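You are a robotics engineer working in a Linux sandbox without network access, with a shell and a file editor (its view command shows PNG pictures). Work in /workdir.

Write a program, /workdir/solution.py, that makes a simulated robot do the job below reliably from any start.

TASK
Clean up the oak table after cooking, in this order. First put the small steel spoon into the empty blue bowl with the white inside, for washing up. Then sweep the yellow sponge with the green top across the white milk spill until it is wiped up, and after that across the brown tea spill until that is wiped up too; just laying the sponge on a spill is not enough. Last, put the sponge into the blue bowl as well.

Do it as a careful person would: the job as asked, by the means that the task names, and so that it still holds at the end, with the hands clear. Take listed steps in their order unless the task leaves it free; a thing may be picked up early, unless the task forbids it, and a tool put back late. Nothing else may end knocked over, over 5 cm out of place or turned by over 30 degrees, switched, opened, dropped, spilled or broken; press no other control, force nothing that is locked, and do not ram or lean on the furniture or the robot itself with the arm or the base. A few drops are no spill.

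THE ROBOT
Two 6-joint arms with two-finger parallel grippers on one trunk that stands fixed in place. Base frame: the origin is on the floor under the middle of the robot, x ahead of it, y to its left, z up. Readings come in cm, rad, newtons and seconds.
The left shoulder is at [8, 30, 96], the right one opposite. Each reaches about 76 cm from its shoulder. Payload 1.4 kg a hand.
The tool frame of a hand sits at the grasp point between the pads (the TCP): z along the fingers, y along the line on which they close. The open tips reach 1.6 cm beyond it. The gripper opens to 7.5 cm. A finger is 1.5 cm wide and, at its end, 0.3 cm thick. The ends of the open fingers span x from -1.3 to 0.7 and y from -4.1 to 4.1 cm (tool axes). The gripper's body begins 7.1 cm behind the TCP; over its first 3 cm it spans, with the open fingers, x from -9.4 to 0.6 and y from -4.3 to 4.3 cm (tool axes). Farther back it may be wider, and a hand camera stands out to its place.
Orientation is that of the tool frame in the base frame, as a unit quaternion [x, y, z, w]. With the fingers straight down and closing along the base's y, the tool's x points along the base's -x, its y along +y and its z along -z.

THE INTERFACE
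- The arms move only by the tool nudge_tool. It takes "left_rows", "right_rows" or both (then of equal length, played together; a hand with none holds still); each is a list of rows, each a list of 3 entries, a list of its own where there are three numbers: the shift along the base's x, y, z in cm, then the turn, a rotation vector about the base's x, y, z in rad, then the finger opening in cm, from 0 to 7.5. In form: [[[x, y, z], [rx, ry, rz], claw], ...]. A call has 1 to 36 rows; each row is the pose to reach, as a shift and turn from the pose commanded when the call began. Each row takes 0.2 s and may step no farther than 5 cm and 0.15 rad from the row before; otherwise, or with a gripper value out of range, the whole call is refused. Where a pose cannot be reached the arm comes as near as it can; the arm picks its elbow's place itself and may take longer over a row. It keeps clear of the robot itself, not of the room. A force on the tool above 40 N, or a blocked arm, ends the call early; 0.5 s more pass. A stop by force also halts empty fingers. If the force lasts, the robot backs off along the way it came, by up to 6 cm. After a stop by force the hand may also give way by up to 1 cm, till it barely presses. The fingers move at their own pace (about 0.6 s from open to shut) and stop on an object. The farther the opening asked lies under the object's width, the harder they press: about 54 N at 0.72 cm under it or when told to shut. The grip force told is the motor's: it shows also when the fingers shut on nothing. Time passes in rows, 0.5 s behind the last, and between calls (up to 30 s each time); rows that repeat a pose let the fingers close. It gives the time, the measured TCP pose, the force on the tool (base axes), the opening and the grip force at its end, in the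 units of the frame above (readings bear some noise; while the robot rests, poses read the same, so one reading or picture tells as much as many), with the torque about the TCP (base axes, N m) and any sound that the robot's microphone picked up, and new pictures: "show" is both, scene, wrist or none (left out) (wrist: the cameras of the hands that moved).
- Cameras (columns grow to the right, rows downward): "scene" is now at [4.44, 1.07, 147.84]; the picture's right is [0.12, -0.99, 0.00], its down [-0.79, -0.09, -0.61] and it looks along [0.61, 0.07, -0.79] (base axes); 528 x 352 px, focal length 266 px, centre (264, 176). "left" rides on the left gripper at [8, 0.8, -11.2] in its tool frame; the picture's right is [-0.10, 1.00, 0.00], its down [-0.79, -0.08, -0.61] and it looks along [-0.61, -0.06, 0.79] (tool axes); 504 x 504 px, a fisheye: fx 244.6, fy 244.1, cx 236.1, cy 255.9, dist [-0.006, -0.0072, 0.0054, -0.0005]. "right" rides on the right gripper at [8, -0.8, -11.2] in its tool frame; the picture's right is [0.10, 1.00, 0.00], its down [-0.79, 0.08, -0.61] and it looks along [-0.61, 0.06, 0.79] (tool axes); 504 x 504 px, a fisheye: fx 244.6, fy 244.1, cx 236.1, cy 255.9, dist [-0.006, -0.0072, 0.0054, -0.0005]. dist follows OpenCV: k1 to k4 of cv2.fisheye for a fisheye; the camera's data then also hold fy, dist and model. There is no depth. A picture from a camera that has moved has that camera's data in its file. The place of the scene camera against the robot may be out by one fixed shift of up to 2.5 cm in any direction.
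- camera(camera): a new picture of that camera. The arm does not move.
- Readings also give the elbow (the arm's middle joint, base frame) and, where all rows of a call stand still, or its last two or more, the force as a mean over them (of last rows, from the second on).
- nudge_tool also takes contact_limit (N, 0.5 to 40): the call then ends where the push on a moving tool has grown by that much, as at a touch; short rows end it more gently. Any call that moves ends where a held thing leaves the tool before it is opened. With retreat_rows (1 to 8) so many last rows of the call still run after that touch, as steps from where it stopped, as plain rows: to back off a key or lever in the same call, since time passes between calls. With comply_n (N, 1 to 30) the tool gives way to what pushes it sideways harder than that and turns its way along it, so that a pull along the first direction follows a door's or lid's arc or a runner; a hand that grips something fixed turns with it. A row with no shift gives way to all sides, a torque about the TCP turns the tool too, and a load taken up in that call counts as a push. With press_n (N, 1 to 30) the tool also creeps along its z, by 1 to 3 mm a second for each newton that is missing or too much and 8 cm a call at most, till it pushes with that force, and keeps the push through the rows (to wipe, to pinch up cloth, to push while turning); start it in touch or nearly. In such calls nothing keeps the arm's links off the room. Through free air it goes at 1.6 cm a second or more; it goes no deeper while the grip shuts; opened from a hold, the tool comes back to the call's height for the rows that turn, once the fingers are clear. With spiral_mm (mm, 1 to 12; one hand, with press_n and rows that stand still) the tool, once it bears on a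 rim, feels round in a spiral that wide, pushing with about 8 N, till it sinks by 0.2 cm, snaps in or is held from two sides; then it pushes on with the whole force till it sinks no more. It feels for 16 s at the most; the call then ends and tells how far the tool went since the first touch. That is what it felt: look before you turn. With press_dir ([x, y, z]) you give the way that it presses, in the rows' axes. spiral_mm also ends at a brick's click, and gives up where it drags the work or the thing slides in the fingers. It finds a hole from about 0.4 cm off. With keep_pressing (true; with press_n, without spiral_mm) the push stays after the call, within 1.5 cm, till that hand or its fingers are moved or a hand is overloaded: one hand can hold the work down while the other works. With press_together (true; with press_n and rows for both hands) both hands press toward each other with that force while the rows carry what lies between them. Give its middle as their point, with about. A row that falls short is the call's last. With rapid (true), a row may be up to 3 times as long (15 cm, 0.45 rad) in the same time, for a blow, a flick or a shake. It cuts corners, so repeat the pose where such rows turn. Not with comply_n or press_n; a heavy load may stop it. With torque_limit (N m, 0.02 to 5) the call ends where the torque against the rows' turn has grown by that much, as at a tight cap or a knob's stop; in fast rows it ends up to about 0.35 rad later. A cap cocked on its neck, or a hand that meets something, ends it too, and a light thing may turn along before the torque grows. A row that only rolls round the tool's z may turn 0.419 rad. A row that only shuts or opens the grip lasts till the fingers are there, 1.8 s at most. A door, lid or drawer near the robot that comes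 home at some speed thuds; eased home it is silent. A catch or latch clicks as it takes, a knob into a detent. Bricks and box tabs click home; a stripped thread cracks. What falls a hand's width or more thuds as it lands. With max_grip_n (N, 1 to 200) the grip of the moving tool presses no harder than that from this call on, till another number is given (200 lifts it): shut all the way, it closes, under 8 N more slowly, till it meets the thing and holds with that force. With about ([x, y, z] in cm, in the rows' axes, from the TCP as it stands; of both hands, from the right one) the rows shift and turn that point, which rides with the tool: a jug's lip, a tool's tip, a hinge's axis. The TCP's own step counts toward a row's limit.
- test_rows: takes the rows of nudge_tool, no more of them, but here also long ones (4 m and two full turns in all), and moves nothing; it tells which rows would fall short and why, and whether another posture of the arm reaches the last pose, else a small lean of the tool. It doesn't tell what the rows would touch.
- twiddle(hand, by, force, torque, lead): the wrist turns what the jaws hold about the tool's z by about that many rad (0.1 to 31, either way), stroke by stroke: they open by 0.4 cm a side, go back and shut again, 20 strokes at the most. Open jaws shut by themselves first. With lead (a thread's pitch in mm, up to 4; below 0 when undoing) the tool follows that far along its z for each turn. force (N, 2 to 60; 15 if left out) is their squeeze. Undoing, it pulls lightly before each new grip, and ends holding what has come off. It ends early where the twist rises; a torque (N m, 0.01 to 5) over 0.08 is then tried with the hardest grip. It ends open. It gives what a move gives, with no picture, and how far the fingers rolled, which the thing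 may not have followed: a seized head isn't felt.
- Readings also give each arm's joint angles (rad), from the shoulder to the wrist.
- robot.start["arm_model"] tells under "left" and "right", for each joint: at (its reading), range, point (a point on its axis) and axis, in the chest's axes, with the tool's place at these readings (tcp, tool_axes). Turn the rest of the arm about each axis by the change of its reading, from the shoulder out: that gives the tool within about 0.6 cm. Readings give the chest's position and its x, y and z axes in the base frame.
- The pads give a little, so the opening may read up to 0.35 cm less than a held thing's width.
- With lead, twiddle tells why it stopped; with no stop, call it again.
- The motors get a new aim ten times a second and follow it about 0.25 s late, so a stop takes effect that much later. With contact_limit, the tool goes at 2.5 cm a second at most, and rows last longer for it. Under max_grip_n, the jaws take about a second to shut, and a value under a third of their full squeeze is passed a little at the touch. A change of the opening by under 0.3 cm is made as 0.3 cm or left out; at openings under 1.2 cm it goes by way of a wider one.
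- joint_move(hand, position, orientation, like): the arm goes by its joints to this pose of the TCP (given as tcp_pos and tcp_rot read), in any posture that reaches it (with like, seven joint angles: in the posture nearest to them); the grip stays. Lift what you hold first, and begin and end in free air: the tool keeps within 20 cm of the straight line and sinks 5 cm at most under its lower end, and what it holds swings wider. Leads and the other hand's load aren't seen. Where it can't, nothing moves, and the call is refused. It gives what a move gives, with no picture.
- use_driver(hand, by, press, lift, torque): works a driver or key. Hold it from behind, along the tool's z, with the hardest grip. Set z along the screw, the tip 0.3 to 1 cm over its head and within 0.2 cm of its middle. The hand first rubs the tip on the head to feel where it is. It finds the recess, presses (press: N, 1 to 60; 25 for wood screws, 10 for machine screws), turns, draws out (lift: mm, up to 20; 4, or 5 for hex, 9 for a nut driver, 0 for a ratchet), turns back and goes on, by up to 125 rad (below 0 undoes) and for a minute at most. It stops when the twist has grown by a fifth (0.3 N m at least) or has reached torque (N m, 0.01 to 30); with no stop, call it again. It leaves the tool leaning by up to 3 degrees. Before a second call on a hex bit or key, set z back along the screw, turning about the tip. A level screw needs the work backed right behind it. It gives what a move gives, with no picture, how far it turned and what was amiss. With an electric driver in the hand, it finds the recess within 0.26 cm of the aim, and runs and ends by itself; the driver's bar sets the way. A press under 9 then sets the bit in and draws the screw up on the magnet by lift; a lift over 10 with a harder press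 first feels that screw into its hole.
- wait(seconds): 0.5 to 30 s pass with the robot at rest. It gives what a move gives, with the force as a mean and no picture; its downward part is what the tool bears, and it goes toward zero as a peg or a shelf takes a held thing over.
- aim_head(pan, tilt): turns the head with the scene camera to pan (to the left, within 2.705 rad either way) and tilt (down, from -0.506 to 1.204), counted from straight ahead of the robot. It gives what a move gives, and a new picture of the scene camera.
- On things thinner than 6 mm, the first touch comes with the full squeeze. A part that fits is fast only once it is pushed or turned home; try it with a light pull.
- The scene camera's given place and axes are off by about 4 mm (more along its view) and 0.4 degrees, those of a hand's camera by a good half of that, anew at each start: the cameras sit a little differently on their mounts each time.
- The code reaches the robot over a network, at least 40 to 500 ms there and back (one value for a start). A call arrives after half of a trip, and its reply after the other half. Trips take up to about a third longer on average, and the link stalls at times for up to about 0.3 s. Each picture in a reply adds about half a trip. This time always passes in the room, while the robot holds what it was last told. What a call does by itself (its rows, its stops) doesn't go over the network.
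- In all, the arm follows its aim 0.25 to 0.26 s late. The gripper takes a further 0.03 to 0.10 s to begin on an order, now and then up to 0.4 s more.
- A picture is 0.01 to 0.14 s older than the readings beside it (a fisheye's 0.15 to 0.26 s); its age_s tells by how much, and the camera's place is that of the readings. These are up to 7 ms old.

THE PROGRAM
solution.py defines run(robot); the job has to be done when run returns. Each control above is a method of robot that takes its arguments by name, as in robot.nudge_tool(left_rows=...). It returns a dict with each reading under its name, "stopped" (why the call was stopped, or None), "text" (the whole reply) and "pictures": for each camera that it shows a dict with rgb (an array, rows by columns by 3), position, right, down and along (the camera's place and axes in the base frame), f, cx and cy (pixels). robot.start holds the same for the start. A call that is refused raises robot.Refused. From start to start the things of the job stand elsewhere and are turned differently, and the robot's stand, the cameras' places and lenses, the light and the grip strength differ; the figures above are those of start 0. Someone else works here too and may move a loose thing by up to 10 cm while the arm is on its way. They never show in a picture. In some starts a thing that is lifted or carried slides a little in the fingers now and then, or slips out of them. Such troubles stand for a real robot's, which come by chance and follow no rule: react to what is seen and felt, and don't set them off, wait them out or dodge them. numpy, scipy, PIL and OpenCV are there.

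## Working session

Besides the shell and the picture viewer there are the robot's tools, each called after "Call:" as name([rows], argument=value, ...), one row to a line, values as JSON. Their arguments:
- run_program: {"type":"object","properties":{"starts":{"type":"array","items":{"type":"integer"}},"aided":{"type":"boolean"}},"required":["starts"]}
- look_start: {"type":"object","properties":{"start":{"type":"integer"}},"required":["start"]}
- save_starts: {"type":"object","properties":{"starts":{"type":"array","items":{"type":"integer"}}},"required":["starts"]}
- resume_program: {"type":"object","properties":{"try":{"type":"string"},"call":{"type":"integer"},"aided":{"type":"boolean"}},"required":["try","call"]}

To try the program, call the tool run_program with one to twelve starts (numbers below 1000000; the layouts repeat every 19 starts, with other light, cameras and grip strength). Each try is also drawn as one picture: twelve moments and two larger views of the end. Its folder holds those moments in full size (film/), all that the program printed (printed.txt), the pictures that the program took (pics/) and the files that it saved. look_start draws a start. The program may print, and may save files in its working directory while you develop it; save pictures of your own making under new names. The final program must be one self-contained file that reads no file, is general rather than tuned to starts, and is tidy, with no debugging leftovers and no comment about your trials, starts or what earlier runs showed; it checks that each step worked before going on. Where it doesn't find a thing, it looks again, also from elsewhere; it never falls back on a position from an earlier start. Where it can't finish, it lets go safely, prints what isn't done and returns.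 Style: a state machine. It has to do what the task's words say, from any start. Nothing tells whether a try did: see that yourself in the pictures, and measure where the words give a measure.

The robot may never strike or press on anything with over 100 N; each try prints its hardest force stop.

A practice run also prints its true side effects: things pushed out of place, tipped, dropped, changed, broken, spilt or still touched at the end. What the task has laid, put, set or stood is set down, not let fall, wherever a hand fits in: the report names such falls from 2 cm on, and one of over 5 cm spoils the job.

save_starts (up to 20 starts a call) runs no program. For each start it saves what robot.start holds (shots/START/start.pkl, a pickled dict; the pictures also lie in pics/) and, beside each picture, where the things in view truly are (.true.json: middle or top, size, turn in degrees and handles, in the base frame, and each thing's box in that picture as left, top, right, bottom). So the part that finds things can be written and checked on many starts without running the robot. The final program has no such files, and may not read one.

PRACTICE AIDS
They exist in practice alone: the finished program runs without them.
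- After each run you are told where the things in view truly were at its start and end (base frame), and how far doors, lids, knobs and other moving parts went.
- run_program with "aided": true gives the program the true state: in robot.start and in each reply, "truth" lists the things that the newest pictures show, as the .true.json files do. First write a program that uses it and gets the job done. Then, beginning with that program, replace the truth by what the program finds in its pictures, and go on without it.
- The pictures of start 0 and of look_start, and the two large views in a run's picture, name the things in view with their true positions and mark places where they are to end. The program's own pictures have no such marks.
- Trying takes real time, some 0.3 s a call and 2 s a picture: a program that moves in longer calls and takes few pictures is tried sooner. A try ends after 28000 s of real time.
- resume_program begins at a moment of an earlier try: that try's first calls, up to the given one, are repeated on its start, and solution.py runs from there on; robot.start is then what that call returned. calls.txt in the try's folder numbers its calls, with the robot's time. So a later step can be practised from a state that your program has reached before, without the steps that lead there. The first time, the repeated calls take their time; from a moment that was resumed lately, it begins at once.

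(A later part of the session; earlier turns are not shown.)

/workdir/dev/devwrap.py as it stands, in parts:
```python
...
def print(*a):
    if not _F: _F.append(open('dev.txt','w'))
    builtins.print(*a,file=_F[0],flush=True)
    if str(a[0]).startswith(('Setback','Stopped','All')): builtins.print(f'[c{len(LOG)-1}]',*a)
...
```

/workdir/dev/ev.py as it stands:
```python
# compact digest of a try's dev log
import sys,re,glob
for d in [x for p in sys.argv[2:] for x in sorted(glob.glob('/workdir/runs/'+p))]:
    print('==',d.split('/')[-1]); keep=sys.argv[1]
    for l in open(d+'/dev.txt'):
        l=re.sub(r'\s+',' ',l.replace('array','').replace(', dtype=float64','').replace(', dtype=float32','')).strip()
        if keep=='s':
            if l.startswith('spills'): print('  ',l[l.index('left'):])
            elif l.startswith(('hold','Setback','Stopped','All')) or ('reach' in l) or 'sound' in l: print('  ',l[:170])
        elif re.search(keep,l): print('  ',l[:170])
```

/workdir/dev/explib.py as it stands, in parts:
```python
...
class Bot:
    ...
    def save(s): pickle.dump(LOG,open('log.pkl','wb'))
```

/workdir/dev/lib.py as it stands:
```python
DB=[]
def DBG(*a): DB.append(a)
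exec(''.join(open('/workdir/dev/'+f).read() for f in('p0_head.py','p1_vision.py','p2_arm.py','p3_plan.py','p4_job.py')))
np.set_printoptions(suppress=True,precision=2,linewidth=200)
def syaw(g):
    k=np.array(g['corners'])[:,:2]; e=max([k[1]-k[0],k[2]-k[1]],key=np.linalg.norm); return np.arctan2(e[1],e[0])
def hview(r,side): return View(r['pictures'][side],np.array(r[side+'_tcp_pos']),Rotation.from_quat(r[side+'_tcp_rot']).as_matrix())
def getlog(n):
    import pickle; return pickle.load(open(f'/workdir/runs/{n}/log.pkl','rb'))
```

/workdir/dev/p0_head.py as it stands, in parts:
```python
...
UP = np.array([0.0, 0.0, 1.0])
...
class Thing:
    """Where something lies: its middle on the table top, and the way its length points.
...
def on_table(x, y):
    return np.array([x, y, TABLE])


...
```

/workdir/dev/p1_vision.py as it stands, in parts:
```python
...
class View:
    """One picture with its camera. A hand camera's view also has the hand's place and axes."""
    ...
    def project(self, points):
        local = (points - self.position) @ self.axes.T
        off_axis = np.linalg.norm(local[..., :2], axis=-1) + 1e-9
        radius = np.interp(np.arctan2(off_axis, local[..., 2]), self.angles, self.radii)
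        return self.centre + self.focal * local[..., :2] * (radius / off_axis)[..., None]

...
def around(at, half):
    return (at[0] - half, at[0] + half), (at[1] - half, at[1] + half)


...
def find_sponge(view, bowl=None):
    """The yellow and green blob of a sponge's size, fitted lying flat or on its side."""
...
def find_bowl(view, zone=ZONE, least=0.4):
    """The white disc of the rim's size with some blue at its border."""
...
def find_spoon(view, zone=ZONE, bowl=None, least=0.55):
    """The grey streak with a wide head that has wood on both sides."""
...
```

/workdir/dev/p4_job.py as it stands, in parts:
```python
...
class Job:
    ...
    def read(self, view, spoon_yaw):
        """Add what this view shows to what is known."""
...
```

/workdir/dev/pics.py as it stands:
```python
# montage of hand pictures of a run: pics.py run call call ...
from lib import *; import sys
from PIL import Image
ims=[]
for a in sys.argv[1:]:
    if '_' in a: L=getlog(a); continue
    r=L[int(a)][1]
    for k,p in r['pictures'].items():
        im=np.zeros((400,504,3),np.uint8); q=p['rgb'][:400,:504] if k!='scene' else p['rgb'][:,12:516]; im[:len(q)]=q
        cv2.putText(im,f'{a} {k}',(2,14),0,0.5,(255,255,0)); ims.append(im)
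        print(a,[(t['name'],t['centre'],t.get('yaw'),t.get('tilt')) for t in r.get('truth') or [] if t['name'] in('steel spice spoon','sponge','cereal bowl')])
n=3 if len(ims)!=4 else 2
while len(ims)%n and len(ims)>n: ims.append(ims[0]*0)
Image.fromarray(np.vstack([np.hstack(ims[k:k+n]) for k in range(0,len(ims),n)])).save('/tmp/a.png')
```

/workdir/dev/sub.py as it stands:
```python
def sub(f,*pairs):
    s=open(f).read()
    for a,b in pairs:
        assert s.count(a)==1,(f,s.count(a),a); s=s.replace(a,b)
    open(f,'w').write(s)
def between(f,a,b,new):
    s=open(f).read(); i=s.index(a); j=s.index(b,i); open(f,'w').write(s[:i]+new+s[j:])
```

Call:
run_program(starts=[57,58,59,60,61,62,63,64,72,73,74,75], aided=true)

```text
start 57: the program ran to its end; ended at 366 s after 166 calls; force stops 0; side effects: none; picture: runs/018_start57/film.png
truly, at the start (base frame, cm): steel spice spoon middle [43.5, 3.7, 85.6], turned 16.0 degrees; cereal bowl middle [50.5, -25.2, 88.4], turned -78.0 degrees; sponge middle [48.3, 24.6, 86.6]; salt cup middle [70.6, 45.2, 86.8], turned -90.0 degrees; red chilli powder cup middle [74.0, 38.3, 86.8], turned -90.0 degrees; round steel masala box middle [76.1, 44.3, 86.7], turned -90.0 degrees; turmeric cup middle [74.8, 51.1, 86.8], turned -90.0 degrees; coriander powder cup middle [80.7, 39.6, 86.8], turned -90.0 degrees; dry mango powder cup middle [80.6, 47.0, 86.8], turned -90.0 degrees; wooden tikki presser middle [73.0, -43.5, 90.8], turned -90.0 degrees
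truly, at the end (base frame, cm): steel spice spoon middle [53.4, -24.7, 89.6], turned 14.0 degrees; cereal bowl middle [50.5, -25.2, 88.4], turned -78.0 degrees; sponge middle [50.4, -25.2, 90.3]
[c10] Setback: the spoon has moved.
[c166] Stopped, since neither hand can get at the sponge. Not done: put the sponge into the bowl.

start 58: the program ran to its end; ended at 306 s after 153 calls; force stops 0; side effects: none; picture: runs/018_start58/film.png
truly, at the start (base frame, cm): steel spice spoon middle [42.8, -6.2, 85.6], turned -39.0 degrees; cereal bowl middle [51.2, -28.6, 88.4], turned -109.0 degrees; sponge middle [33.8, 10.6, 86.6]; salt cup middle [60.6, 40.2, 86.8], turned -90.0 degrees; red chilli powder cup middle [64.0, 33.3, 86.8], turned -90.0 degrees; round steel masala box middle [66.1, 39.3, 86.7], turned -90.0 degrees; turmeric cup middle [64.8, 46.1, 86.8], turned -90.0 degrees; coriander powder cup middle [70.7, 34.6, 86.8], turned -90.0 degrees; dry mango powder cup middle [70.6, 42.0, 86.8], turned -90.0 degrees; wooden tikki presser middle [63.0, -48.5, 90.8], turned -90.0 degrees; long dried red chilli middle [68.9, -26.5, 85.5], turned -90.0 degrees; hob's higher key middle [75.0, 57.5, 90.8], slid to -0.0 (shut 0.0, open 0.2)
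truly, at the end (base frame, cm): steel spice spoon middle [54.5, -28.5, 89.7], turned 7.0 degrees; cereal bowl middle [51.2, -28.6, 88.4], turned -109.0 degrees; sponge middle [51.4, -28.6, 90.2]; salt cup middle [60.6, 40.2, 86.8], turned -90.0 degrees; wooden tikki presser middle [63.0, -48.5, 90.8], turned -90.0 degrees; turmeric cup middle [64.8, 46.1, 86.8], turned -90.0 degrees; red chilli powder cup middle [64.0, 33.3, 86.8], turned -90.0 degrees; round steel masala box middle [66.1, 39.3, 86.7], turned -90.0 degrees
truly, parts that move: hob's higher key slides from 0 (shut) to 2 (open) mm: -0 at the start, -0 to -0 on the way, -0 at the end; hob's lower key slides from 0 (shut) to 2 (open) mm: -0 at the start, -0 to -0 on the way, -0 at the end
[c9] Setback: the spoon has moved.
[c153] All is done.

start 59: the program ran to its end; ended at 308 s after 148 calls; force stops 0; side effects: none; picture: runs/018_start59/film.png
truly, at the start (base frame, cm): steel spice spoon middle [42.7, -1.5, 85.6], turned -88.0 degrees; cereal bowl middle [54.5, -30.2, 88.4], turned 159.0 degrees; sponge middle [44.7, 24.4, 86.6]; wooden tikki presser middle [73.0, -43.5, 90.8], turned -90.0 degrees; long dried red chilli middle [78.9, -21.5, 85.5], turned -90.0 degrees; salt cup middle [70.6, 45.2, 86.8], turned -90.0 degrees; red chilli powder cup middle [74.0, 38.3, 86.8], turned -90.0 degrees
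truly, at the end (base frame, cm): steel spice spoon middle [51.6, -30.2, 89.6], turned -178.0 degrees; cereal bowl middle [54.5, -30.2, 88.4], turned 159.0 degrees; sponge middle [55.4, -29.7, 90.7]
[c148] All is done.

start 60: the program ran to its end; ended at 298 s after 154 calls; force stops 0; side effects: none; picture: runs/018_start60/film.png
truly, at the start (base frame, cm): steel spice spoon middle [50.9, -16.4, 85.6], turned -53.0 degrees; cereal bowl middle [51.2, -34.6, 88.4], turned -33.0 degrees; sponge middle [44.0, 5.8, 86.6]; salt cup middle [65.6, 40.2, 86.8], turned -90.0 degrees; red chilli powder cup middle [69.0, 33.3, 86.8], turned -90.0 degrees; round steel masala box middle [71.1, 39.3, 86.7], turned -90.0 degrees; turmeric cup middle [69.8, 46.1, 86.8], turned -90.0 degrees; coriander powder cup middle [75.7, 34.6, 86.8], turned -90.0 degrees; dry mango powder cup middle [75.6, 42.0, 86.8], turned -90.0 degrees; wooden tikki presser middle [68.0, -48.5, 90.8], turned -90.0 degrees; long dried red chilli middle [73.9, -26.5, 85.5], turned -90.0 degrees
truly, at the end (base frame, cm): steel spice spoon middle [54.3, -35.4, 89.7], turned -14.0 degrees; cereal bowl middle [51.2, -34.6, 88.4], turned -33.0 degrees; sponge middle [51.4, -34.6, 90.2]; salt cup middle [65.6, 40.2, 86.8], turned -90.0 degrees; wooden tikki presser middle [68.0, -48.5, 90.8], turned -90.0 degrees
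[c9] Setback: the right hand does not see the spoon as it was.
[c154] All is done.

start 61: the program ran to its end; ended at 295 s after 146 calls; force stops 0; side effects: none; picture: runs/018_start61/film.png
truly, at the start (base frame, cm): steel spice spoon middle [38.1, -3.8, 85.6], turned -100.0 degrees; cereal bowl middle [51.9, -22.2, 88.4], turned -80.0 degrees; sponge middle [43.1, 15.6, 86.6]; salt cup middle [65.6, 45.2, 86.8], turned -90.0 degrees; red chilli powder cup middle [69.0, 38.3, 86.8], turned -90.0 degrees; round steel masala box middle [71.1, 44.3, 86.7], turned -90.0 degrees; turmeric cup middle [69.8, 51.1, 86.8], turned -90.0 degrees; coriander powder cup middle [75.7, 39.6, 86.8], turned -90.0 degrees; wooden tikki presser middle [68.0, -43.5, 90.8], turned -90.0 degrees; dry mango powder cup middle [75.6, 47.0, 86.8], turned -90.0 degrees; long dried red chilli middle [73.9, -21.5, 85.5], turned -90.0 degrees
truly, at the end (base frame, cm): steel spice spoon middle [49.0, -22.6, 89.6], turned -166.0 degrees; cereal bowl middle [51.9, -22.2, 88.4], turned -80.0 degrees; sponge middle [52.2, -22.2, 90.4]; salt cup middle [65.6, 45.2, 86.8], turned -90.0 degrees; wooden tikki presser middle [68.0, -43.5, 90.8], turned -90.0 degrees; red chilli powder cup middle [69.0, 38.3, 86.8], turned -90.0 degrees
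[c146] All is done.

start 62: the program ran to its end; ended at 308 s after 149 calls; force stops 0; side effects: none; picture: runs/018_start62/film.png
truly, at the start (base frame, cm): steel spice spoon middle [44.3, -17.2, 85.6], turned 145.0 degrees; cereal bowl middle [58.0, -35.8, 88.4], turned -55.0 degrees; sponge middle [40.1, 5.9, 86.6]; salt cup middle [65.6, 35.2, 86.8], turned -90.0 degrees; red chilli powder cup middle [69.0, 28.3, 86.8], turned -90.0 degrees; round steel masala box middle [71.1, 34.3, 86.7], turned -90.0 degrees; turmeric cup middle [69.8, 41.1, 86.8], turned -90.0 degrees; long dried red chilli middle [73.9, -31.5, 85.5], turned -90.0 degrees; coriander powder cup middle [75.7, 29.6, 86.8], turned -90.0 degrees; dry mango powder cup middle [75.6, 37.0, 86.8], turned -90.0 degrees; wooden tikki presser middle [68.0, -53.5, 90.8], turned -90.0 degrees
truly, at the end (base frame, cm): steel spice spoon middle [55.3, -35.4, 89.5], turned 176.0 degrees; cereal bowl middle [58.0, -35.8, 88.4], turned -55.0 degrees; sponge middle [59.0, -35.6, 90.8]; salt cup middle [65.6, 35.2, 86.8], turned -90.0 degrees; wooden tikki presser middle [68.0, -53.5, 90.8], turned -90.0 degrees
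[c149] All is done.

start 63: the program ran to its end; ended at 318 s after 154 calls; force stops 0; side effects: none; picture: runs/018_start63/film.png
truly, at the start (base frame, cm): steel spice spoon middle [39.1, -7.1, 85.6], turned -85.0 degrees; cereal bowl middle [55.9, -34.7, 88.4], turned -158.0 degrees; sponge middle [50.7, 5.2, 86.6]; salt cup middle [70.6, 40.2, 86.8], turned -90.0 degrees; red chilli powder cup middle [74.0, 33.3, 86.8], turned -90.0 degrees; round steel masala box middle [76.1, 39.3, 86.7], turned -90.0 degrees; wooden tikki presser middle [73.0, -48.5, 90.8], turned -90.0 degrees; long dried red chilli middle [78.9, -26.5, 85.5], turned -90.0 degrees; turmeric cup middle [74.8, 46.1, 86.8], turned -90.0 degrees; coriander powder cup middle [80.7, 34.6, 86.8], turned -90.0 degrees; dry mango powder cup middle [80.6, 42.0, 86.8], turned -90.0 degrees
truly, at the end (base frame, cm): steel spice spoon middle [53.0, -34.3, 89.6], turned 168.0 degrees; cereal bowl middle [55.9, -34.7, 88.4], turned -158.0 degrees; sponge middle [56.9, -34.5, 90.9]
[c154] All is done.

start 64: the program ran to its end; ended at 286 s after 148 calls; force stops 0; side effects: none; picture: runs/018_start64/film.png
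truly, at the start (base frame, cm): steel spice spoon middle [33.6, -15.2, 85.6], turned -82.0 degrees; cereal bowl middle [49.5, -13.8, 88.4], turned 71.0 degrees; sponge middle [40.4, 10.6, 86.6]; red chilli powder cup middle [64.0, 38.3, 86.8], turned -90.0 degrees; salt cup middle [60.6, 45.2, 86.8], turned -90.0 degrees; wooden tikki presser middle [63.0, -43.5, 90.8], turned -90.0 degrees; long dried red chilli middle [68.9, -21.5, 85.5], turned -90.0 degrees; round steel masala box middle [66.1, 44.3, 86.7], turned -90.0 degrees; coriander powder cup middle [70.7, 39.6, 86.8], turned -90.0 degrees; turmeric cup middle [64.8, 51.1, 86.8], turned -90.0 degrees; dry mango powder cup middle [70.6, 47.0, 86.8], turned -90.0 degrees; round wooden board middle [68.0, -61.0, 86.0], turned -70.0 degrees; curled dried red chilli middle [79.3, -21.4, 85.7], turned -90.0 degrees; boiled round knobbed arbi middle [77.5, 9.2, 88.4]; leaf-shaped steel bowl middle [78.0, 9.8, 87.6], turned -90.0 degrees; boiled oval cream arbi middle [80.3, 13.4, 87.1]
truly, at the end (base frame, cm): steel spice spoon middle [46.6, -15.2, 89.6], turned -158.0 degrees; cereal bowl middle [49.5, -13.8, 88.4], turned 71.0 degrees; sponge middle [49.8, -14.0, 90.3]; salt cup middle [60.6, 45.2, 86.8], turned -90.0 degrees; wooden tikki presser middle [63.0, -43.5, 90.8], turned -90.0 degrees; red chilli powder cup middle [64.0, 38.3, 86.8], turned -90.0 degrees; turmeric cup middle [64.8, 51.1, 86.8], turned -90.0 degrees; round steel masala box middle [66.1, 44.3, 86.7], turned -90.0 degrees
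[c148] All is done.

start 72: the program ran to its end; ended at 305 s after 151 calls; force stops 0; side effects: none; picture: runs/018_start72/film.png
truly, at the start (base frame, cm): steel spice spoon middle [34.2, -5.9, 85.6], turned -81.0 degrees; cereal bowl middle [59.9, -25.7, 88.4], turned 93.0 degrees; sponge middle [45.7, 21.2, 86.6]; salt cup middle [65.6, 40.2, 86.8], turned -90.0 degrees; red chilli powder cup middle [69.0, 33.3, 86.8], turned -90.0 degrees; round steel masala box middle [71.1, 39.3, 86.7], turned -90.0 degrees; wooden tikki presser middle [68.0, -48.5, 90.8], turned -90.0 degrees; long dried red chilli middle [73.9, -26.5, 85.5], turned -90.0 degrees; turmeric cup middle [69.8, 46.1, 86.8], turned -90.0 degrees; coriander powder cup middle [75.7, 34.6, 86.8], turned -90.0 degrees; dry mango powder cup middle [75.6, 42.0, 86.8], turned -90.0 degrees
truly, at the end (base frame, cm): steel spice spoon middle [57.2, -25.9, 89.5], turned -179.0 degrees; cereal bowl middle [59.9, -25.7, 88.4], turned 93.0 degrees; sponge middle [60.9, -25.1, 91.0]; salt cup middle [65.6, 40.2, 86.8], turned -90.0 degrees; wooden tikki presser middle [68.0, -48.5, 90.8], turned -90.0 degrees; turmeric cup middle [69.8, 46.1, 86.8], turned -90.0 degrees
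truly, parts that move: hob's higher key slides from 0 (shut) to 2 (open) mm: -0 at the start, -0 to -0 on the way, -0 at the end
[c151] All is done.

start 73: the program ran to its end; ended at 312 s after 151 calls; force stops 0; side effects: none; picture: runs/018_start73/film.png
truly, at the start (base frame, cm): steel spice spoon middle [41.9, -7.7, 85.6], turned 108.0 degrees; cereal bowl middle [49.6, -30.2, 88.4], turned 36.0 degrees; sponge middle [47.7, 24.0, 86.6]; salt cup middle [70.6, 45.2, 86.8], turned -90.0 degrees; red chilli powder cup middle [74.0, 38.3, 86.8], turned -90.0 degrees; round steel masala box middle [76.1, 44.3, 86.7], turned -90.0 degrees; turmeric cup middle [74.8, 51.1, 86.8], turned -90.0 degrees; coriander powder cup middle [80.7, 39.6, 86.8], turned -90.0 degrees; dry mango powder cup middle [80.6, 47.0, 86.8], turned -90.0 degrees; wooden tikki presser middle [73.0, -43.5, 90.8], turned -90.0 degrees
truly, at the end (base frame, cm): steel spice spoon middle [52.6, -30.3, 89.6], turned -3.0 degrees; cereal bowl middle [49.6, -30.2, 88.4], turned 36.0 degrees; sponge middle [49.7, -30.2, 90.3]
truly, parts that move: hob's higher key slides from 0 (shut) to 2 (open) mm: -0 at the start, -0 to -0 on the way, -0 at the end
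[c151] Stopped, since neither hand can get at the sponge. Not done: put the sponge into the bowl.

start 74: the program ran to its end; ended at 42 s after 15 calls; force stops 0; side effects: sponge was laid on the spill, not wiped over it; picture: runs/018_start74/film.png
truly, at the start (base frame, cm): steel spice spoon middle [62.1, -11.0, 85.6], turned -2.0 degrees; cereal bowl middle [49.2, -25.5, 88.4], turned -9.0 degrees; sponge middle [40.8, 3.7, 86.6]; salt cup middle [70.6, 40.2, 86.8], turned -90.0 degrees; red chilli powder cup middle [74.0, 33.3, 86.8], turned -90.0 degrees; round steel masala box middle [76.1, 39.3, 86.7], turned -90.0 degrees; turmeric cup middle [74.8, 46.1, 86.8], turned -90.0 degrees; coriander powder cup middle [80.7, 34.6, 86.8], turned -90.0 degrees; dry mango powder cup middle [80.6, 42.0, 86.8], turned -90.0 degrees
truly, at the end (base frame, cm): steel spice spoon middle [71.2, -9.1, 85.6], turned -3.0 degrees; cereal bowl middle [49.2, -25.5, 88.4], turned -9.0 degrees; sponge middle [40.8, 3.7, 86.6]
[c10] Setback: the spoon has moved.
[c15] Stopped, since neither hand can get at the spoon. Not done: put the spoon into the bowl; wipe up the milk; wipe up the tea; put the sponge into the bowl.

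start 75: the program ran to its end; ended at 389 s after 178 calls; force stops 0; side effects: none; picture: runs/018_start75/film.png
truly, at the start (base frame, cm): steel spice spoon middle [35.1, 4.2, 85.6], turned 78.0 degrees; cereal bowl middle [46.8, -42.5, 88.4], turned -61.0 degrees; sponge middle [47.6, -5.5, 86.6]; salt cup middle [65.6, 35.2, 86.8], turned -90.0 degrees; red chilli powder cup middle [69.0, 28.3, 86.8], turned -90.0 degrees; round steel masala box middle [71.1, 34.3, 86.7], turned -90.0 degrees; turmeric cup middle [69.8, 41.1, 86.8], turned -90.0 degrees; coriander powder cup middle [75.7, 29.6, 86.8], turned -90.0 degrees; dry mango powder cup middle [75.6, 37.0, 86.8], turned -90.0 degrees; long dried red chilli middle [73.9, -31.5, 85.5], turned -90.0 degrees; wooden tikki presser middle [68.0, -53.5, 90.8], turned -90.0 degrees
truly, at the end (base frame, cm): steel spice spoon middle [49.8, -43.1, 89.6], turned -16.0 degrees; cereal bowl middle [46.8, -42.5, 88.4], turned -61.0 degrees; sponge middle [46.9, -42.6, 90.3]; salt cup middle [65.6, 35.2, 86.8], turned -90.0 degrees; wooden tikki presser middle [68.0, -53.5, 90.8], turned -90.0 degrees
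[c5] Setback: the right hand does not see the spoon as it was.
[c12] Setback: the right hand does not see the spoon as it was.
[c18] Setback: the right hand does not see the spoon as it was.
[c25] Setback: the right hand does not see the spoon as it was.
[c178] All is done.
```

```bash
cd /workdir/dev; python3 ev.py 'STATE|look|spoon|hold|Setb' 018_start75 | head -70; python3 pics.py 018_start75 5 12 18 25 018_start60 9 018_start74 10
```

```text
== 018_start75
   STATE survey call 0 None
   # spoon score 0.88
   seen spoon [34.99 2.34] 79 err [-0.11 -1.86] z85.6
   hold spoon right turn 0.0 lean 20 True
   STATE pick call 3 spoon
   # spoon score 0.74
   Setback: the right hand does not see the spoon as it was.
   STATE recover call 5 spoon
   STATE survey call 7 spoon
   # spoon score 0.89
   seen spoon [34.99 2.34] 79 err [-0.11 -1.86] z85.6
   hold spoon right turn 0.0 lean 10 True
   STATE pick call 9 spoon
   # spoon score 0.73
   Setback: the right hand does not see the spoon as it was.
   STATE recover call 12 spoon
   STATE survey call 14 spoon
   # spoon score 0.89
   seen spoon [35. 2.43] 79 err [-0.1 -1.77] z85.6
   hold spoon right turn 0.0 lean 20 True
   STATE pick call 16 spoon
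   # spoon score 0.73
   Setback: the right hand does not see the spoon as it was.
   STATE recover call 18 spoon
   STATE survey call 20 spoon
   # spoon score 0.88
   seen spoon [35.1 2.42] 79 err [ 0. -1.78] z85.6
   hold spoon right turn 0.0 lean 10 True
   STATE pick call 22 spoon
   # spoon score 0.76
   Setback: the right hand does not see the spoon as it was.
   STATE recover call 25 spoon
   STATE survey call 27 spoon
   # spoon score 0.89
   seen spoon [35.1 2.42] 80 err [ 0. -1.78] z85.6
   hold spoon right turn 0.0 lean 20 True
   STATE pick call 29 spoon
   # spoon score 0.72
   # look spoon [34.07 4.54] 76.79 tilt [-1.77 -2.23] rise -0.54 sag 0.0 misfit 1.47
   look c31 spoon moved 2.4 err [-1.03 0.34] z85.6
   # spoon score 0.77
   # look spoon [34.21 4.43] 76.71 tilt [-2.94 -3.67] rise -0.11 sag 0.0 misfit 1.0
   look c34 spoon moved 0.2 err [-0.89 0.23] z85.6
   STATE grip call 34 spoon
   STATE over_bowl call 43 spoon
   # look bowl [ 47.36 -42.84] 0.64 tilt [-4. 2.13] rise 0.47 sag 0.11 misfit 0.34
   look c46 bowl moved 2.3 err [ 0.56 -0.34] z88.4
   STATE stow call 46 spoon
   STATE survey call 55 spoon
   # spoon score 0.44
   seen spoon [ 46.06 -43.78] 340 in err [-3.54 -0.38] z89.6
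   hold sponge right turn 0.0 lean 45 True
   STATE pick call 57 milk
   # look sponge [47.04 -5.31] 27.56 tilt [-3.71 -2.75] rise -0.56 sag 0.0 misfit 0.67
   look c59 sponge moved 1.0 err [-0.56 0.19] z86.6
   # look sponge [46.92 -5.26] 27.65 tilt [-3.97 -2.34] rise -0.26 sag 0.0 misfit 0.97
   look c63 sponge moved 0.1 err [-0.68 0.24] z86.6
   STATE grip call 63 milk
   STATE wipe call 71 milk
   STATE set_down call 97 tea
   STATE survey call 103 tea
   # spoon score 0.48
   seen spoon [ 46.09 -43.79] 340 in err [-3.51 -0.39] z89.6
   hold sponge right turn 0.0 lean 35 True
   STATE pick call 105 tea
   # look sponge [47.63 -1.46] 37.89 tilt [-3.25 -3.2 ] rise -0.64 sag 0.0 misfit 0.65
   look c108 sponge moved 0.2 err [-0.77 0.14] z86.6
   # look sponge [47.72 -1.69] 38.02 tilt [-3.78 -2.73] rise -0.38 sag 0.0 misfit 0.82
   look c111 sponge moved 0.2 err [-0.68 -0.09] z86.6
5 [('steel spice spoon', [35.1, 4.2, 85.6], 78.0, 0), ('cereal bowl', [46.8, -42.5, 88.4], -61.0, 0), ('sponge', [47.6, -5.5, 86.6], None, None)]
12 [('steel spice spoon', [35.1, 4.2, 85.6], 78.0, 0), ('cereal bowl', [46.8, -42.5, 88.4], -61.0, 0), ('sponge', [47.6, -5.5, 86.6], None, None)]
18 [('steel spice spoon', [35.1, 4.2, 85.6], 78.0, 0), ('cereal bowl', [46.8, -42.5, 88.4], -61.0, 0), ('sponge', [47.6, -5.5, 86.6], None, None)]
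25 [('steel spice spoon', [35.1, 4.2, 85.6], 78.0, 0), ('cereal bowl', [46.8, -42.5, 88.4], -61.0, 0), ('sponge', [47.6, -5.5, 86.6], None, None)]
9 [('steel spice spoon', [41.6, -15.7, 85.6], -55.0, 9), ('cereal bowl', [51.2, -34.6, 88.4], -33.0, 0), ('sponge', [44.0, 5.8, 86.6], None, None)]
10 [('steel spice spoon', [71.2, -9.1, 85.6], -3.0, 0), ('cereal bowl', [49.2, -25.5, 88.4], -9.0, 0), ('sponge', [40.8, 3.7, 86.6], None, None)]
```

View /tmp/a.png

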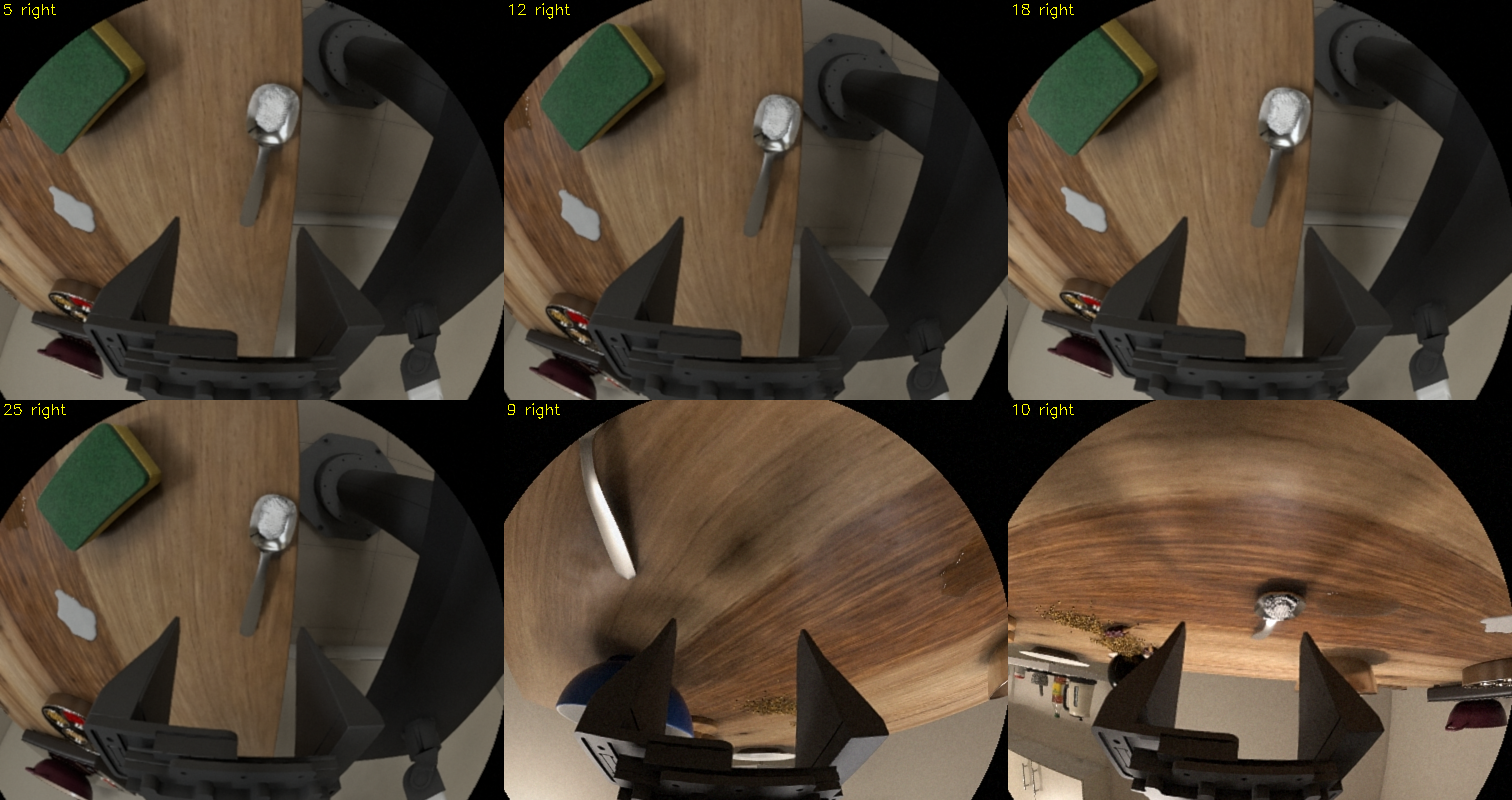

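```bash
cd /workdir/dev; cat spv.py; cat > t23.py <<'E'
from lib import *; from PIL import Image
import sys
L=getlog('018_start75'); ims=[]; R={}
_or=outline_rays
def outline_rays(view,mask,window):
    im=np.clip(view.rgb,0,255).astype(np.uint8).copy(); im[mask,0]=255; im[~window]//=2; ims.append(im[:330,150:400]); return _or(view,mask,window)
import lib; lib.outline_rays=outline_rays
for i,(tag,r) in enumerate(L[:35]):
    R.update(r)
    if tag=='pick' and r.get('pictures'):
        v=hview(R,'right'); f=find_spoon(v,around(on_table(35,2.4),20)); print(i,f and (f.thing.at,f.misfit))
for n in('018_start57','018_start73'):
    L=getlog(n); r=[r for t,r in L if 'scene' in (r.get('pictures') or {})][-1]; v=View(r['pictures']['scene']); b=find_bowl(v).thing; lib.outline_rays=_or
    f=find_sponge(v,b); print(n,b,f); u=v.project(b.at+5*UP).astype(int)
    ims.append(cv2.resize(r['pictures']['scene']['rgb'][u[1]-41:u[1]+41,u[0]-41:u[0]+41],(330,330),interpolation=cv2.INTER_CUBIC))
Image.fromarray(np.hstack(ims)).save('/tmp/a.png')
E
python3 t23.py
```

```text
from lib import *; from ds import *
def spoon_views(pat):
  for nm,L,T in logs(pat):
    T=dict(T); last=None
    for j,(tag,r) in enumerate(L):
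        for t in r.get('truth') or []: T[t['name']]=t
        if 'left_tcp_pos' in r: last=r
        if tag!='pick' or not r.get('pictures') or 'steel spice spoon' not in T: continue
        side=list(r['pictures'])[0]; s=T['steel spice spoon']
        if s['centre'][2]>86.5 or nm=='010_start53' and j>12: continue
        tcp=np.array(last[side+'_tcp_pos']); R=Rotation.from_quat(last[side+'_tcp_rot']).as_matrix()
        if apart(tcp,np.array(s['centre']))>14: continue
        yield nm,j,View(r['pictures'][side],tcp,R),Thing(on_table(*s['centre'][:2]),np.radians(s['yaw']))
if __name__=='__main__':
  import sys
  for nm,j,v,s in spoon_views(sys.argv[1]):
    h=azimuth(v.tool[:,1])-np.pi/2; DB.clear(); f=find_spoon(v,around(v.tcp,20))
    o=f"{nm} c{j} z{v.tcp[2]-85:.1f} l{np.degrees(np.arccos(-v.tool[2,2])):.0f} turn{np.cos(h-s.yaw):+.0f} off{apart(v.tcp,s.at):.1f} s{DB[0][1]:.2f} "
    if f: e=f.thing.at-s.at; o+=f"along {e@bearing(h):+.1f} across {e@bearing(h+np.pi/2):+.1f} yaw {np.degrees(wrap(f.thing.yaw-s.yaw)):+.0f} pitch {np.degrees(f.tilt@bearing(h+np.pi/2)):+.0f} roll {np.degrees(f.tilt@bearing(h)):+.0f} rise {f.rise:.1f} m{f.misfit:.1f}"
    print(o)
5 (array([33.99,  4.5 , 85.  ]), np.float64(1.4273012587597744))
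12 None
18 None
25 None
31 None
34 (array([34.21,  4.43, 85.  ]), np.float64(1.0114930823753323))Traceback (most recent call last):
  File "/workdir/dev/t23.py", line 13, in <module>
    L=getlog(n); r=[r for t,r in L if 'scene' in (r.get('pictures') or {})][-1]; v=View(r['pictures']['scene']); b=find_bowl(v).thing; lib.outline_rays=_or
                                                                                                                   ^^^^^^^^^^^^^^^^^^
AttributeError: 'NoneType' object has no attribute 'thing'
```

View /tmp/a.png

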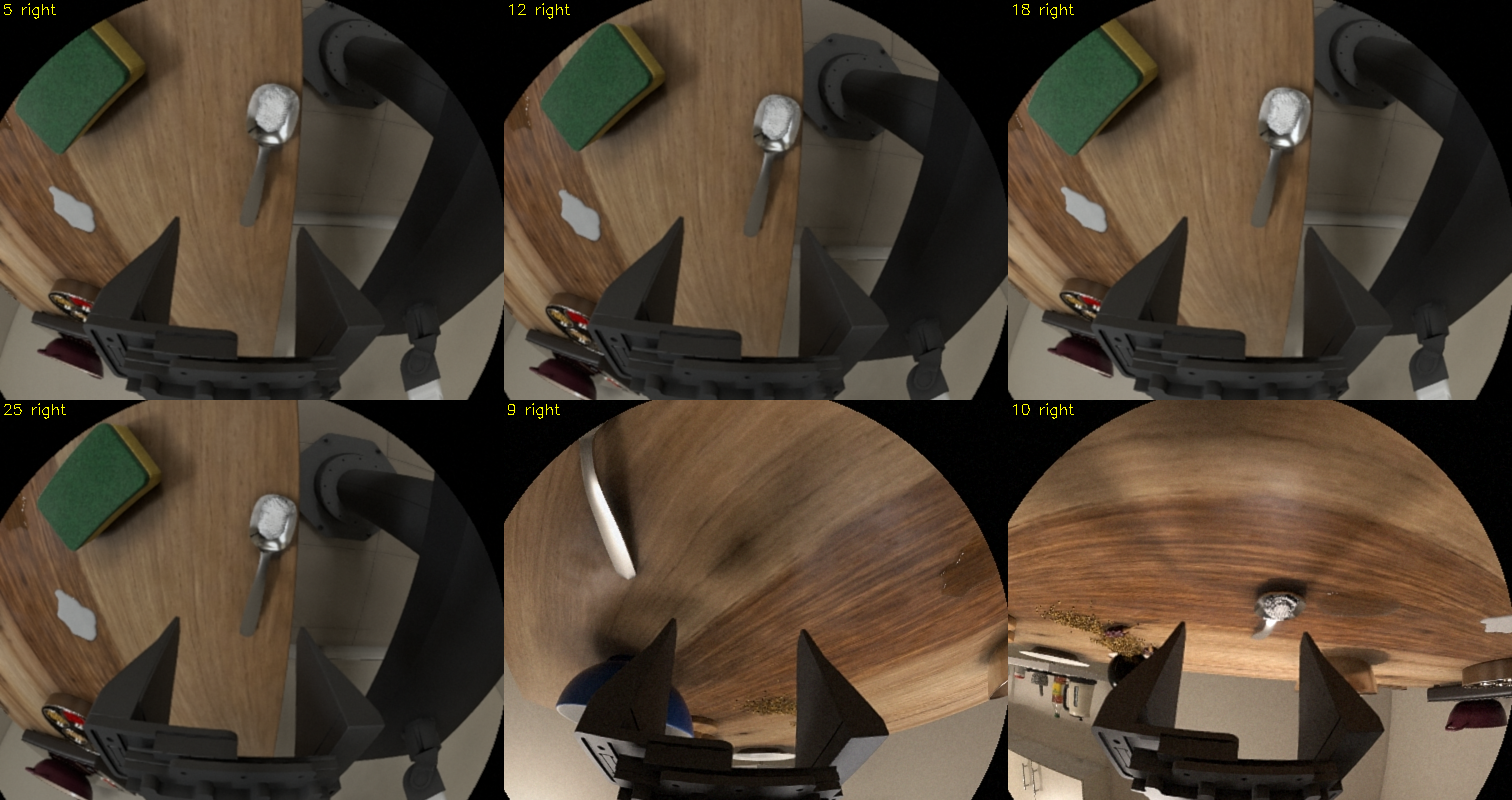

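```bash
cd /workdir/dev; tail -42 ../runs/018_start57/dev.txt | cut -c1-150; tail -22 ../runs/018_start73/dev.txt | cut -c1-150; python3 - <<'E'
exec(open('sub.py').read())
sub('t23.py',("b=find_bowl(v).thing","b=Thing(on_table(50,-27))"),("[-1]; v=View","[4 if 0 else -1]; v=View"))
E
python3 t23.py
```

```text
    c134 t296.0 r n2 d[ 0.3 -0.1 -1.2] -> [55.17  7.43 89.55] h16 l46 F[5.3, 6.1, 1.4] j0.93 op7.5 g0.2  
    c135 t297.1 r n2 d[-0.  -0.2 -1.8] -> [55.26  7.24 88.35] h15 l46 F[-0.2, -0.1, 2.4] j0.97 op7.5 g0.1  
    c136 t299.4 r n8 P d[0 0 0] -> [55.3   7.24 85.99] h16 l46 F[2.2, 2.4, 1.7] j1.03 op7.5 g0.0  
    c137 t300.5 r n2 d[0.  0.  1.3] -> [55.18  7.04 86.07] h16 l45 F[-1.7, -1.3, -1.4] j1.02 op7.5 g0.1  
    c138 t301.6 r n2 d[0.  0.  0.7] -> [55.13  7.02 86.52] h16 l45 F[-3.1, -2.5, -1.0] j0.99 op7.5 g0.1  
    c139 t306.5 r n12 d[0 0 0] -> [55.21  7.06 86.82] h16 l45 F[-3.3, -2.2, -1.2] j0.98 op4.95 g4.8  
    c140 t307.8 r n3 d[0.  0.  3.2] -> [54.94  6.69 88.6 ] h15 l44 F[0.6, 1.1, -3.2] j0.92 op4.95 g4.0  
STATE over_bowl call 140 sponge
    c141 t311.9 r n17 d[ -6.8 -32.3   9.8] -> [ 48.47 -25.41  99.95] h10 l46 F[3.3, 1.2, 1.2] j1.85 op4.95 g4.8  
    c142 t312.9 r n2 d[-0.3 -0.2 -1.6] -> [ 47.99 -25.59  98.35] h10 l45 F[3.0, -0.1, 1.1] j1.91 op4.95 g4.8  
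  # bowl score 0.93 5.6
  # look bowl [ 51.25 -25.61] -1.46 tilt [-4.2  -4.25] rise 0.37 sag -0.98 misfit 0.25
  look c143 bowl moved 1.2 err [ 0.75 -0.41] z88.4
STATE stow call 143 sponge
    c144 t314.7 r n2 d[ 1.3 -0.4 -1. ] -> [ 48.94 -26.03  97.46] h10 l45 F[-2.7, 0.5, 0.7] j1.91 op4.95 g4.6  
    c145 t315.8 r n2 d[ 0.3  0.1 -1.9] -> [ 49.63 -25.85  96.01] h10 l46 F[2.0, -0.2, 3.7] j1.94 op4.95 g5.4  
    c146 t317.1 r n3 d[-0.3 -0.1 -2.4] -> [ 49.31 -26.02  93.34] h10 l45 F[2.7, -0.1, 2.6] j2.01 op4.95 g4.3  
  # bowl check 0.01 0.0
    c148 t318.6 r n2 d[-0.   0.1 -1.6] -> [ 49.41 -25.94  91.83] h10 l45 F[-0.9, 0.5, 2.1] j2.05 op4.95 g5.0  
    c149 t319.7 r n2 d[-0.1 -0.  -1.7] -> [ 49.52 -25.92  90.43] h10 l46 F[-0.1, -0.2, 3.3] j2.09 op4.95 g4.8  
  # bowl check 0.0 0.03
    c151 t321.9 r n5 d[0 0 0] -> [ 49.53 -25.9   90.36] h10 l46 F[-0.7, -0.1, 2.6] j2.09 op7.45 g0.1  
    c152 t324.0 r n7 d[0. 0. 6.] -> [ 49.08 -25.86  95.02] h10 l45 F[-0.5, -0.5, -1.8] j1.96 op7.45 g0.1  
STATE survey call 152 sponge
    c153 t327.1 r n12 d[-21.1 -19.1   7. ] -> [ 28.26 -45.09 102.65] h-29 l18 F[-0.9, 1.4, -2.3] j1.74 op7.45 g0.1  
  # spoon score 0.39
  # spoon score 0.37
  # spoon score 0.42
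  # spoon score 0.42
  # spoon score 0.39
    c159 t343.9 l n13 d[  9.8 -29.6   2.5] -> [ 37.7   15.36 107.56] h-25 l20 F[-5.7, 3.0, -5.6] j1.20 op7.47 g0.0  
  # spoon score 0.35
    c161 t351.2 l n21 d[ 3.  -8.5 -0.6] -> [ 41.17   6.45 106.48] h-34 l20 F[5.5, -2.9, 3.0] j0.73 op7.47 g0.0  
  # spoon score 0.15
    c163 t357.0 l n16 d[-13.2  38.6  -3.5] -> [ 27.74  45.12 102.96] h29 l17 F[-2.0, -2.2, -2.9] j1.72 op7.47 g0.1  
    c164 t360.3 r n13 d[ 9.7 30.2  4.2] -> [ 37.87 -14.83 106.92] h26 l21 F[-2.4, -1.8, -3.1] j1.23 op7.45 g0.0  
  # bowl score 0.94 6.8
  # dark area 4.5
  # spoon score 0.25
    c166 t366.2 r n13 d[ -9.9 -30.2  -3.9] -> [ 28.09 -45.04 102.73] h-29 l16 F[2.3, -0.7, 1.1] j1.72 op7.45 g0.1  
STATE recover call 166 sponge
Stopped, since neither hand can get at the sponge. Not done: put the sponge into the bowl.
  # bowl score 0.99 5.6
  # look bowl [ 49.5  -30.45] -11.52 tilt [ 1.86 -0.25] rise 0.45 sag -0.05 misfit 0.44
  look c138 bowl moved 0.7 err [-0.1  -0.25] z88.4
STATE stow call 138 sponge
    c139 t294.5 r n2 d[ 0.5 -0.4 -1. ] -> [ 47.83 -30.36  99.72] h0 l41 F[1.0, 0.4, 2.0] j1.79 op4.64 g5.5  
    c140 t295.6 r n2 d[ 0.1 -0.1 -1.7] -> [ 47.96 -30.45  98.06] h0 l40 F[-1.6, 1.0, 2.5] j1.82 op4.64 g5.9  
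    c141 t296.6 r n2 d[-0.   0.  -1.8] -> [ 47.96 -30.4   96.32] h0 l40 F[1.7, -0.2, 2.1] j1.89 op4.64 g6.0  
    c142 t297.7 r n2 d[-0.  -0.  -1.8] -> [ 47.88 -30.39  94.63] h0 l40 F[-0.2, -0.2, 3.3] j1.94 op4.64 g5.3  
  # bowl check 0.0 0.0
    c144 t299.1 r n2 d[ 0.  -0.1 -1.8] -> [ 47.94 -30.45  92.86] h-0 l40 F[0.4, 0.1, 2.1] j1.99 op4.64 g5.4  
    c145 t300.2 r n2 d[-0.   0.  -1.8] -> [ 48.03 -30.47  91.28] h0 l40 F[-0.6, -0.2, 2.6] j2.03 op4.64 g5.6  
  # bowl check 0.0 0.0
    c147 t302.4 r n5 d[0 0 0] -> [ 48.06 -30.5   91.23] h0 l41 F[-0.4, -0.3, 2.9] j2.04 op7.45 g0.0  
    c148 t304.5 r n7 d[0. 0. 6.] -> [ 47.83 -30.54  95.85] h-0 l39 F[-0.3, 0.4, -2.3] j1.88 op7.45 g0.1  
STATE survey call 148 sponge
    c149 t307.1 r n10 d[-19.8 -14.5   7.1] -> [ 28.11 -45.03 103.33] h-29 l17 F[0.3, 1.7, -1.7] j1.71 op7.45 g0.0  
  # spoon score 0.34
  # bowl score 0.69 6.8
  # dark area 8.81
  # spoon score 0.34
STATE recover call 151 sponge
Stopped, since neither hand can get at the sponge. Not done: put the sponge into the bowl.
5 (array([33.99,  4.5 , 85.  ]), np.float64(1.4273012587597744))
12 None
18 None
25 None
31 None
34 (array([34.21,  4.43, 85.  ]), np.float64(1.0114930823753323))
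018_start57 Thing(at=array([ 50., -27.,  85.]), yaw=0.0, on_side=False, in_bowl=False) Fit(thing=Thing(at=array([ 50., -27.,  85.]), yaw=0.0, on_side=False, in_bowl=True), tilt=array([0., 0., 0.]), rise=0.0, misfit=0.0, cost=0.0)
018_start73 Thing(at=array([ 50., -27.,  85.]), yaw=0.0, on_side=False, in_bowl=False) Fit(thing=Thing(at=array([ 50., -27.,  85.]), yaw=0.0, on_side=False, in_bowl=True), tilt=array([0., 0., 0.]), rise=0.0, misfit=0.0, cost=0.0)
```

View /tmp/a.png

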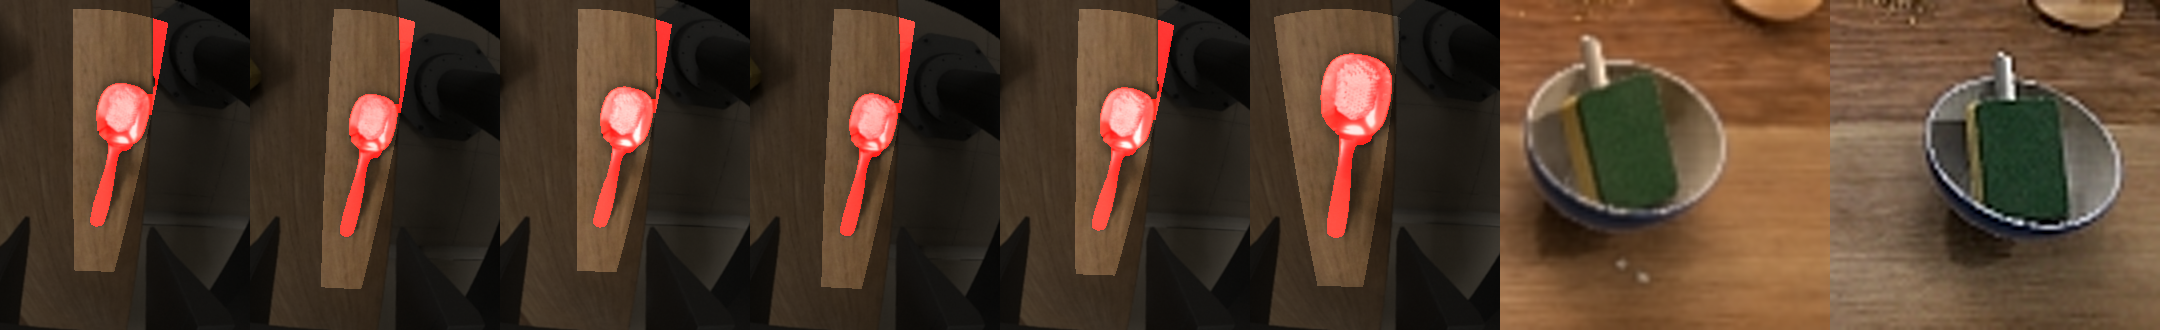

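```bash
cd /workdir/dev; python3 ev.py 'STATE|look|bowl check|^c[2-4][0-9] ' 018_start57 | sed -n 8,48p; python3 - <<'E'
from lib import *; from PIL import Image
L=getlog('018_start57'); ims=[]
for i,(t,r) in enumerate(L[:50]):
    if i>14 and r.get('pictures'):
        for k,p in r['pictures'].items():
            im=p['rgb'][:400,:504].copy() if k!='scene' else cv2.resize(p['rgb'][110:243,260:428],(504,400),interpolation=cv2.INTER_CUBIC); cv2.putText(im,str(i),(2,14),0,0.5,(255,255,0)); ims.append(im)
ims=ims[-6:]
Image.fromarray(np.vstack([np.hstack(ims[:3]),np.hstack(ims[3:])])).save('/tmp/a.png')
E
```

```text
   STATE recover call 10 spoon
   STATE survey call 12 spoon
   STATE pick call 15 spoon
   # look spoon [45.43 -7.06] -1.71 tilt [-3.53 -2.03] rise -0.03 sag 0.0 misfit 1.06
   look c17 spoon moved 3.0 err [ 0.33 -1.16] z85.6
   c20 t57.2 r n2 d[ 0. -0. -1.5] -> [47.78 -7.09 89.52] h-2 l21 F[7.0, 3.4, 1.2] j1.22 op7.5 g0.1
   # look spoon [45.91 -7.03] 357.81 tilt [-5.26 -3.29] rise 0.02 sag 0.0 misfit 1.85
   look c21 spoon moved 0.5 err [ 0.81 -1.13] z85.6
   STATE grip call 21 spoon
   c22 t59.7 r n2 d[ 0.4 -0. -1.7] -> [48.26 -7.1 88.82] h-2 l21 F[-4.8, -2.7, 1.3] j1.25 op4.5 g0.1
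   c23 t62.0 r n8 P d[0 0 0] -> [48.33 -7.13 86.41] h-2 l21 F[0.3, 0.3, 2.2] j1.31 op4.5 g0.0
   c24 t67.1 r n12 d[0 0 0] -> [48.36 -7.13 86.33] h-2 l22 F[0.6, -0.1, 2.3] j1.31 op1.3 g3.4
   c25 t68.8 r n5 d[0 0 0] -> [48.37 -7.12 86.33] h-2 l22 F[0.3, -0.5, 2.4] j1.31 op1.23 g54.1
   c26 t70.1 r n3 d[0. 0. 3.2] -> [47.91 -7.44 87.74] h-2 l20 F[-0.4, -0.5, -3.7] j1.25 op1.23 g54.0
   c27 t71.2 r n2 d[0. 0. 1.3] -> [48.12 -7.33 89.24] h-2 l20 F[-2.5, -0.7, -1.9] j1.20 op1.23 g53.4
   STATE over_bowl call 27 spoon
   c28 t75.3 r n17 d[ 6.3 -18.8 9.6] -> [ 54.57 -25.8 99.43] h-1 l21 F[4.0, 1.4, 0.5] j0.65 op1.23 g53.9
   c29 t76.8 r n4 d[ 0.1 -0.3 -0.6] -> [ 54.23 -26.18 97.52] h0 l33 F[-4.4, 0.3, -4.8] j1.34 op1.23 g54.2
   # look bowl [ 52.09 -25.23] -5.71 tilt [-3.43 -1.59] rise -0.94 sag 0.75 misfit 0.39
   look c30 bowl moved 1.3 err [ 1.59 -0.03] z88.4
   STATE stow call 30 spoon
   c31 t78.7 r n3 d[ 1.4 1.6 -1. ] -> [ 55.77 -25.03 98.56] h9 l37 F[-0.6, -0.3, 0.3] j1.32 op1.23 g54.1
   c32 t79.8 r n2 d[-0.1 0.4 -1.6] -> [ 55.83 -24.8 96.9 ] h10 l35 F[-5.1, -1.1, -1.2] j1.31 op1.23 g54.4
   # bowl check 0.1 0.01
   c34 t81.2 r n2 d[-0.2 0.2 -1.7] -> [ 55.76 -24.43 95.52] h10 l35 F[-1.1, -1.3, 1.9] j1.37 op1.23 g54.5
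   c35 t82.5 r n3 d[-0.1 -0.2 -2. ] -> [ 55.61 -24.46 93.45] h10 l35 F[-0.6, 0.8, 1.3] j1.44 op1.23 g54.3
   # bowl check 0.09 0.0
   c37 t84.8 r n5 d[0 0 0] -> [ 55.69 -24.44 93.45] h10 l35 F[0.6, 0.0, 1.5] j1.44 op2.83 g0.1
   c38 t86.9 r n7 d[0. 0. 6.] -> [ 55.68 -24.37 98.49] h10 l34 F[-3.7, -1.2, -2.1] j1.23 op2.83 g0.1
   STATE survey call 38 spoon
   c39 t90.2 r n13 d[-27.7 -20.6 5.3] -> [ 28.33 -44.85 103.95] h-29 l17 F[0.6, 0.9, -2.8] j1.67 op2.83 g0.0
   STATE pick call 40 milk
   c41 t97.0 l n14 d[ 21. -20. -7.9] -> [49.1 25.19 95.51] h-31 l36 F[1.1, 0.2, 1.7] j1.69 op7.5 g0.0
   # look sponge [48.33 24.79] 147.37 tilt [-0.28 0.58] rise -0.97 sag 0.0 misfit 0.44
   look c42 sponge moved 1.7 err [0.03 0.19] z86.6
   c43 t98.7 l n3 d[-1.8 0.2 -1.5] -> [47.2 25.42 93.25] h-33 l34 F[4.8, 0.4, 1.8] j1.81 op7.5 g0.1
   c44 t99.6 l n1 d[ 0.1 0. -0.7] -> [47.17 25.42 92.48] h-33 l35 F[0.5, -0.9, -0.3] j1.85 op7.5 g0.0
   c45 t100.8 l n2 d[ 0.1 0. -1.5] -> [47.57 25.35 91.93] h-33 l36 F[3.2, 0.4, 2.0] j1.88 op7.5 g0.2
   # look sponge [48.03 24.8 ] 147.47 tilt [-0.63 1.96] rise -0.71 sag 0.0 misfit 0.47
   look c46 sponge moved 0.3 err [-0.27 0.2 ] z86.6
   c47 t102.3 l n2 d[-0.6 0.1 -0.9] -> [46.94 25.33 90.84] h-33 l35 F[-2.8, 0.1, 0.0] j1.91 op7.5 g0.1
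```

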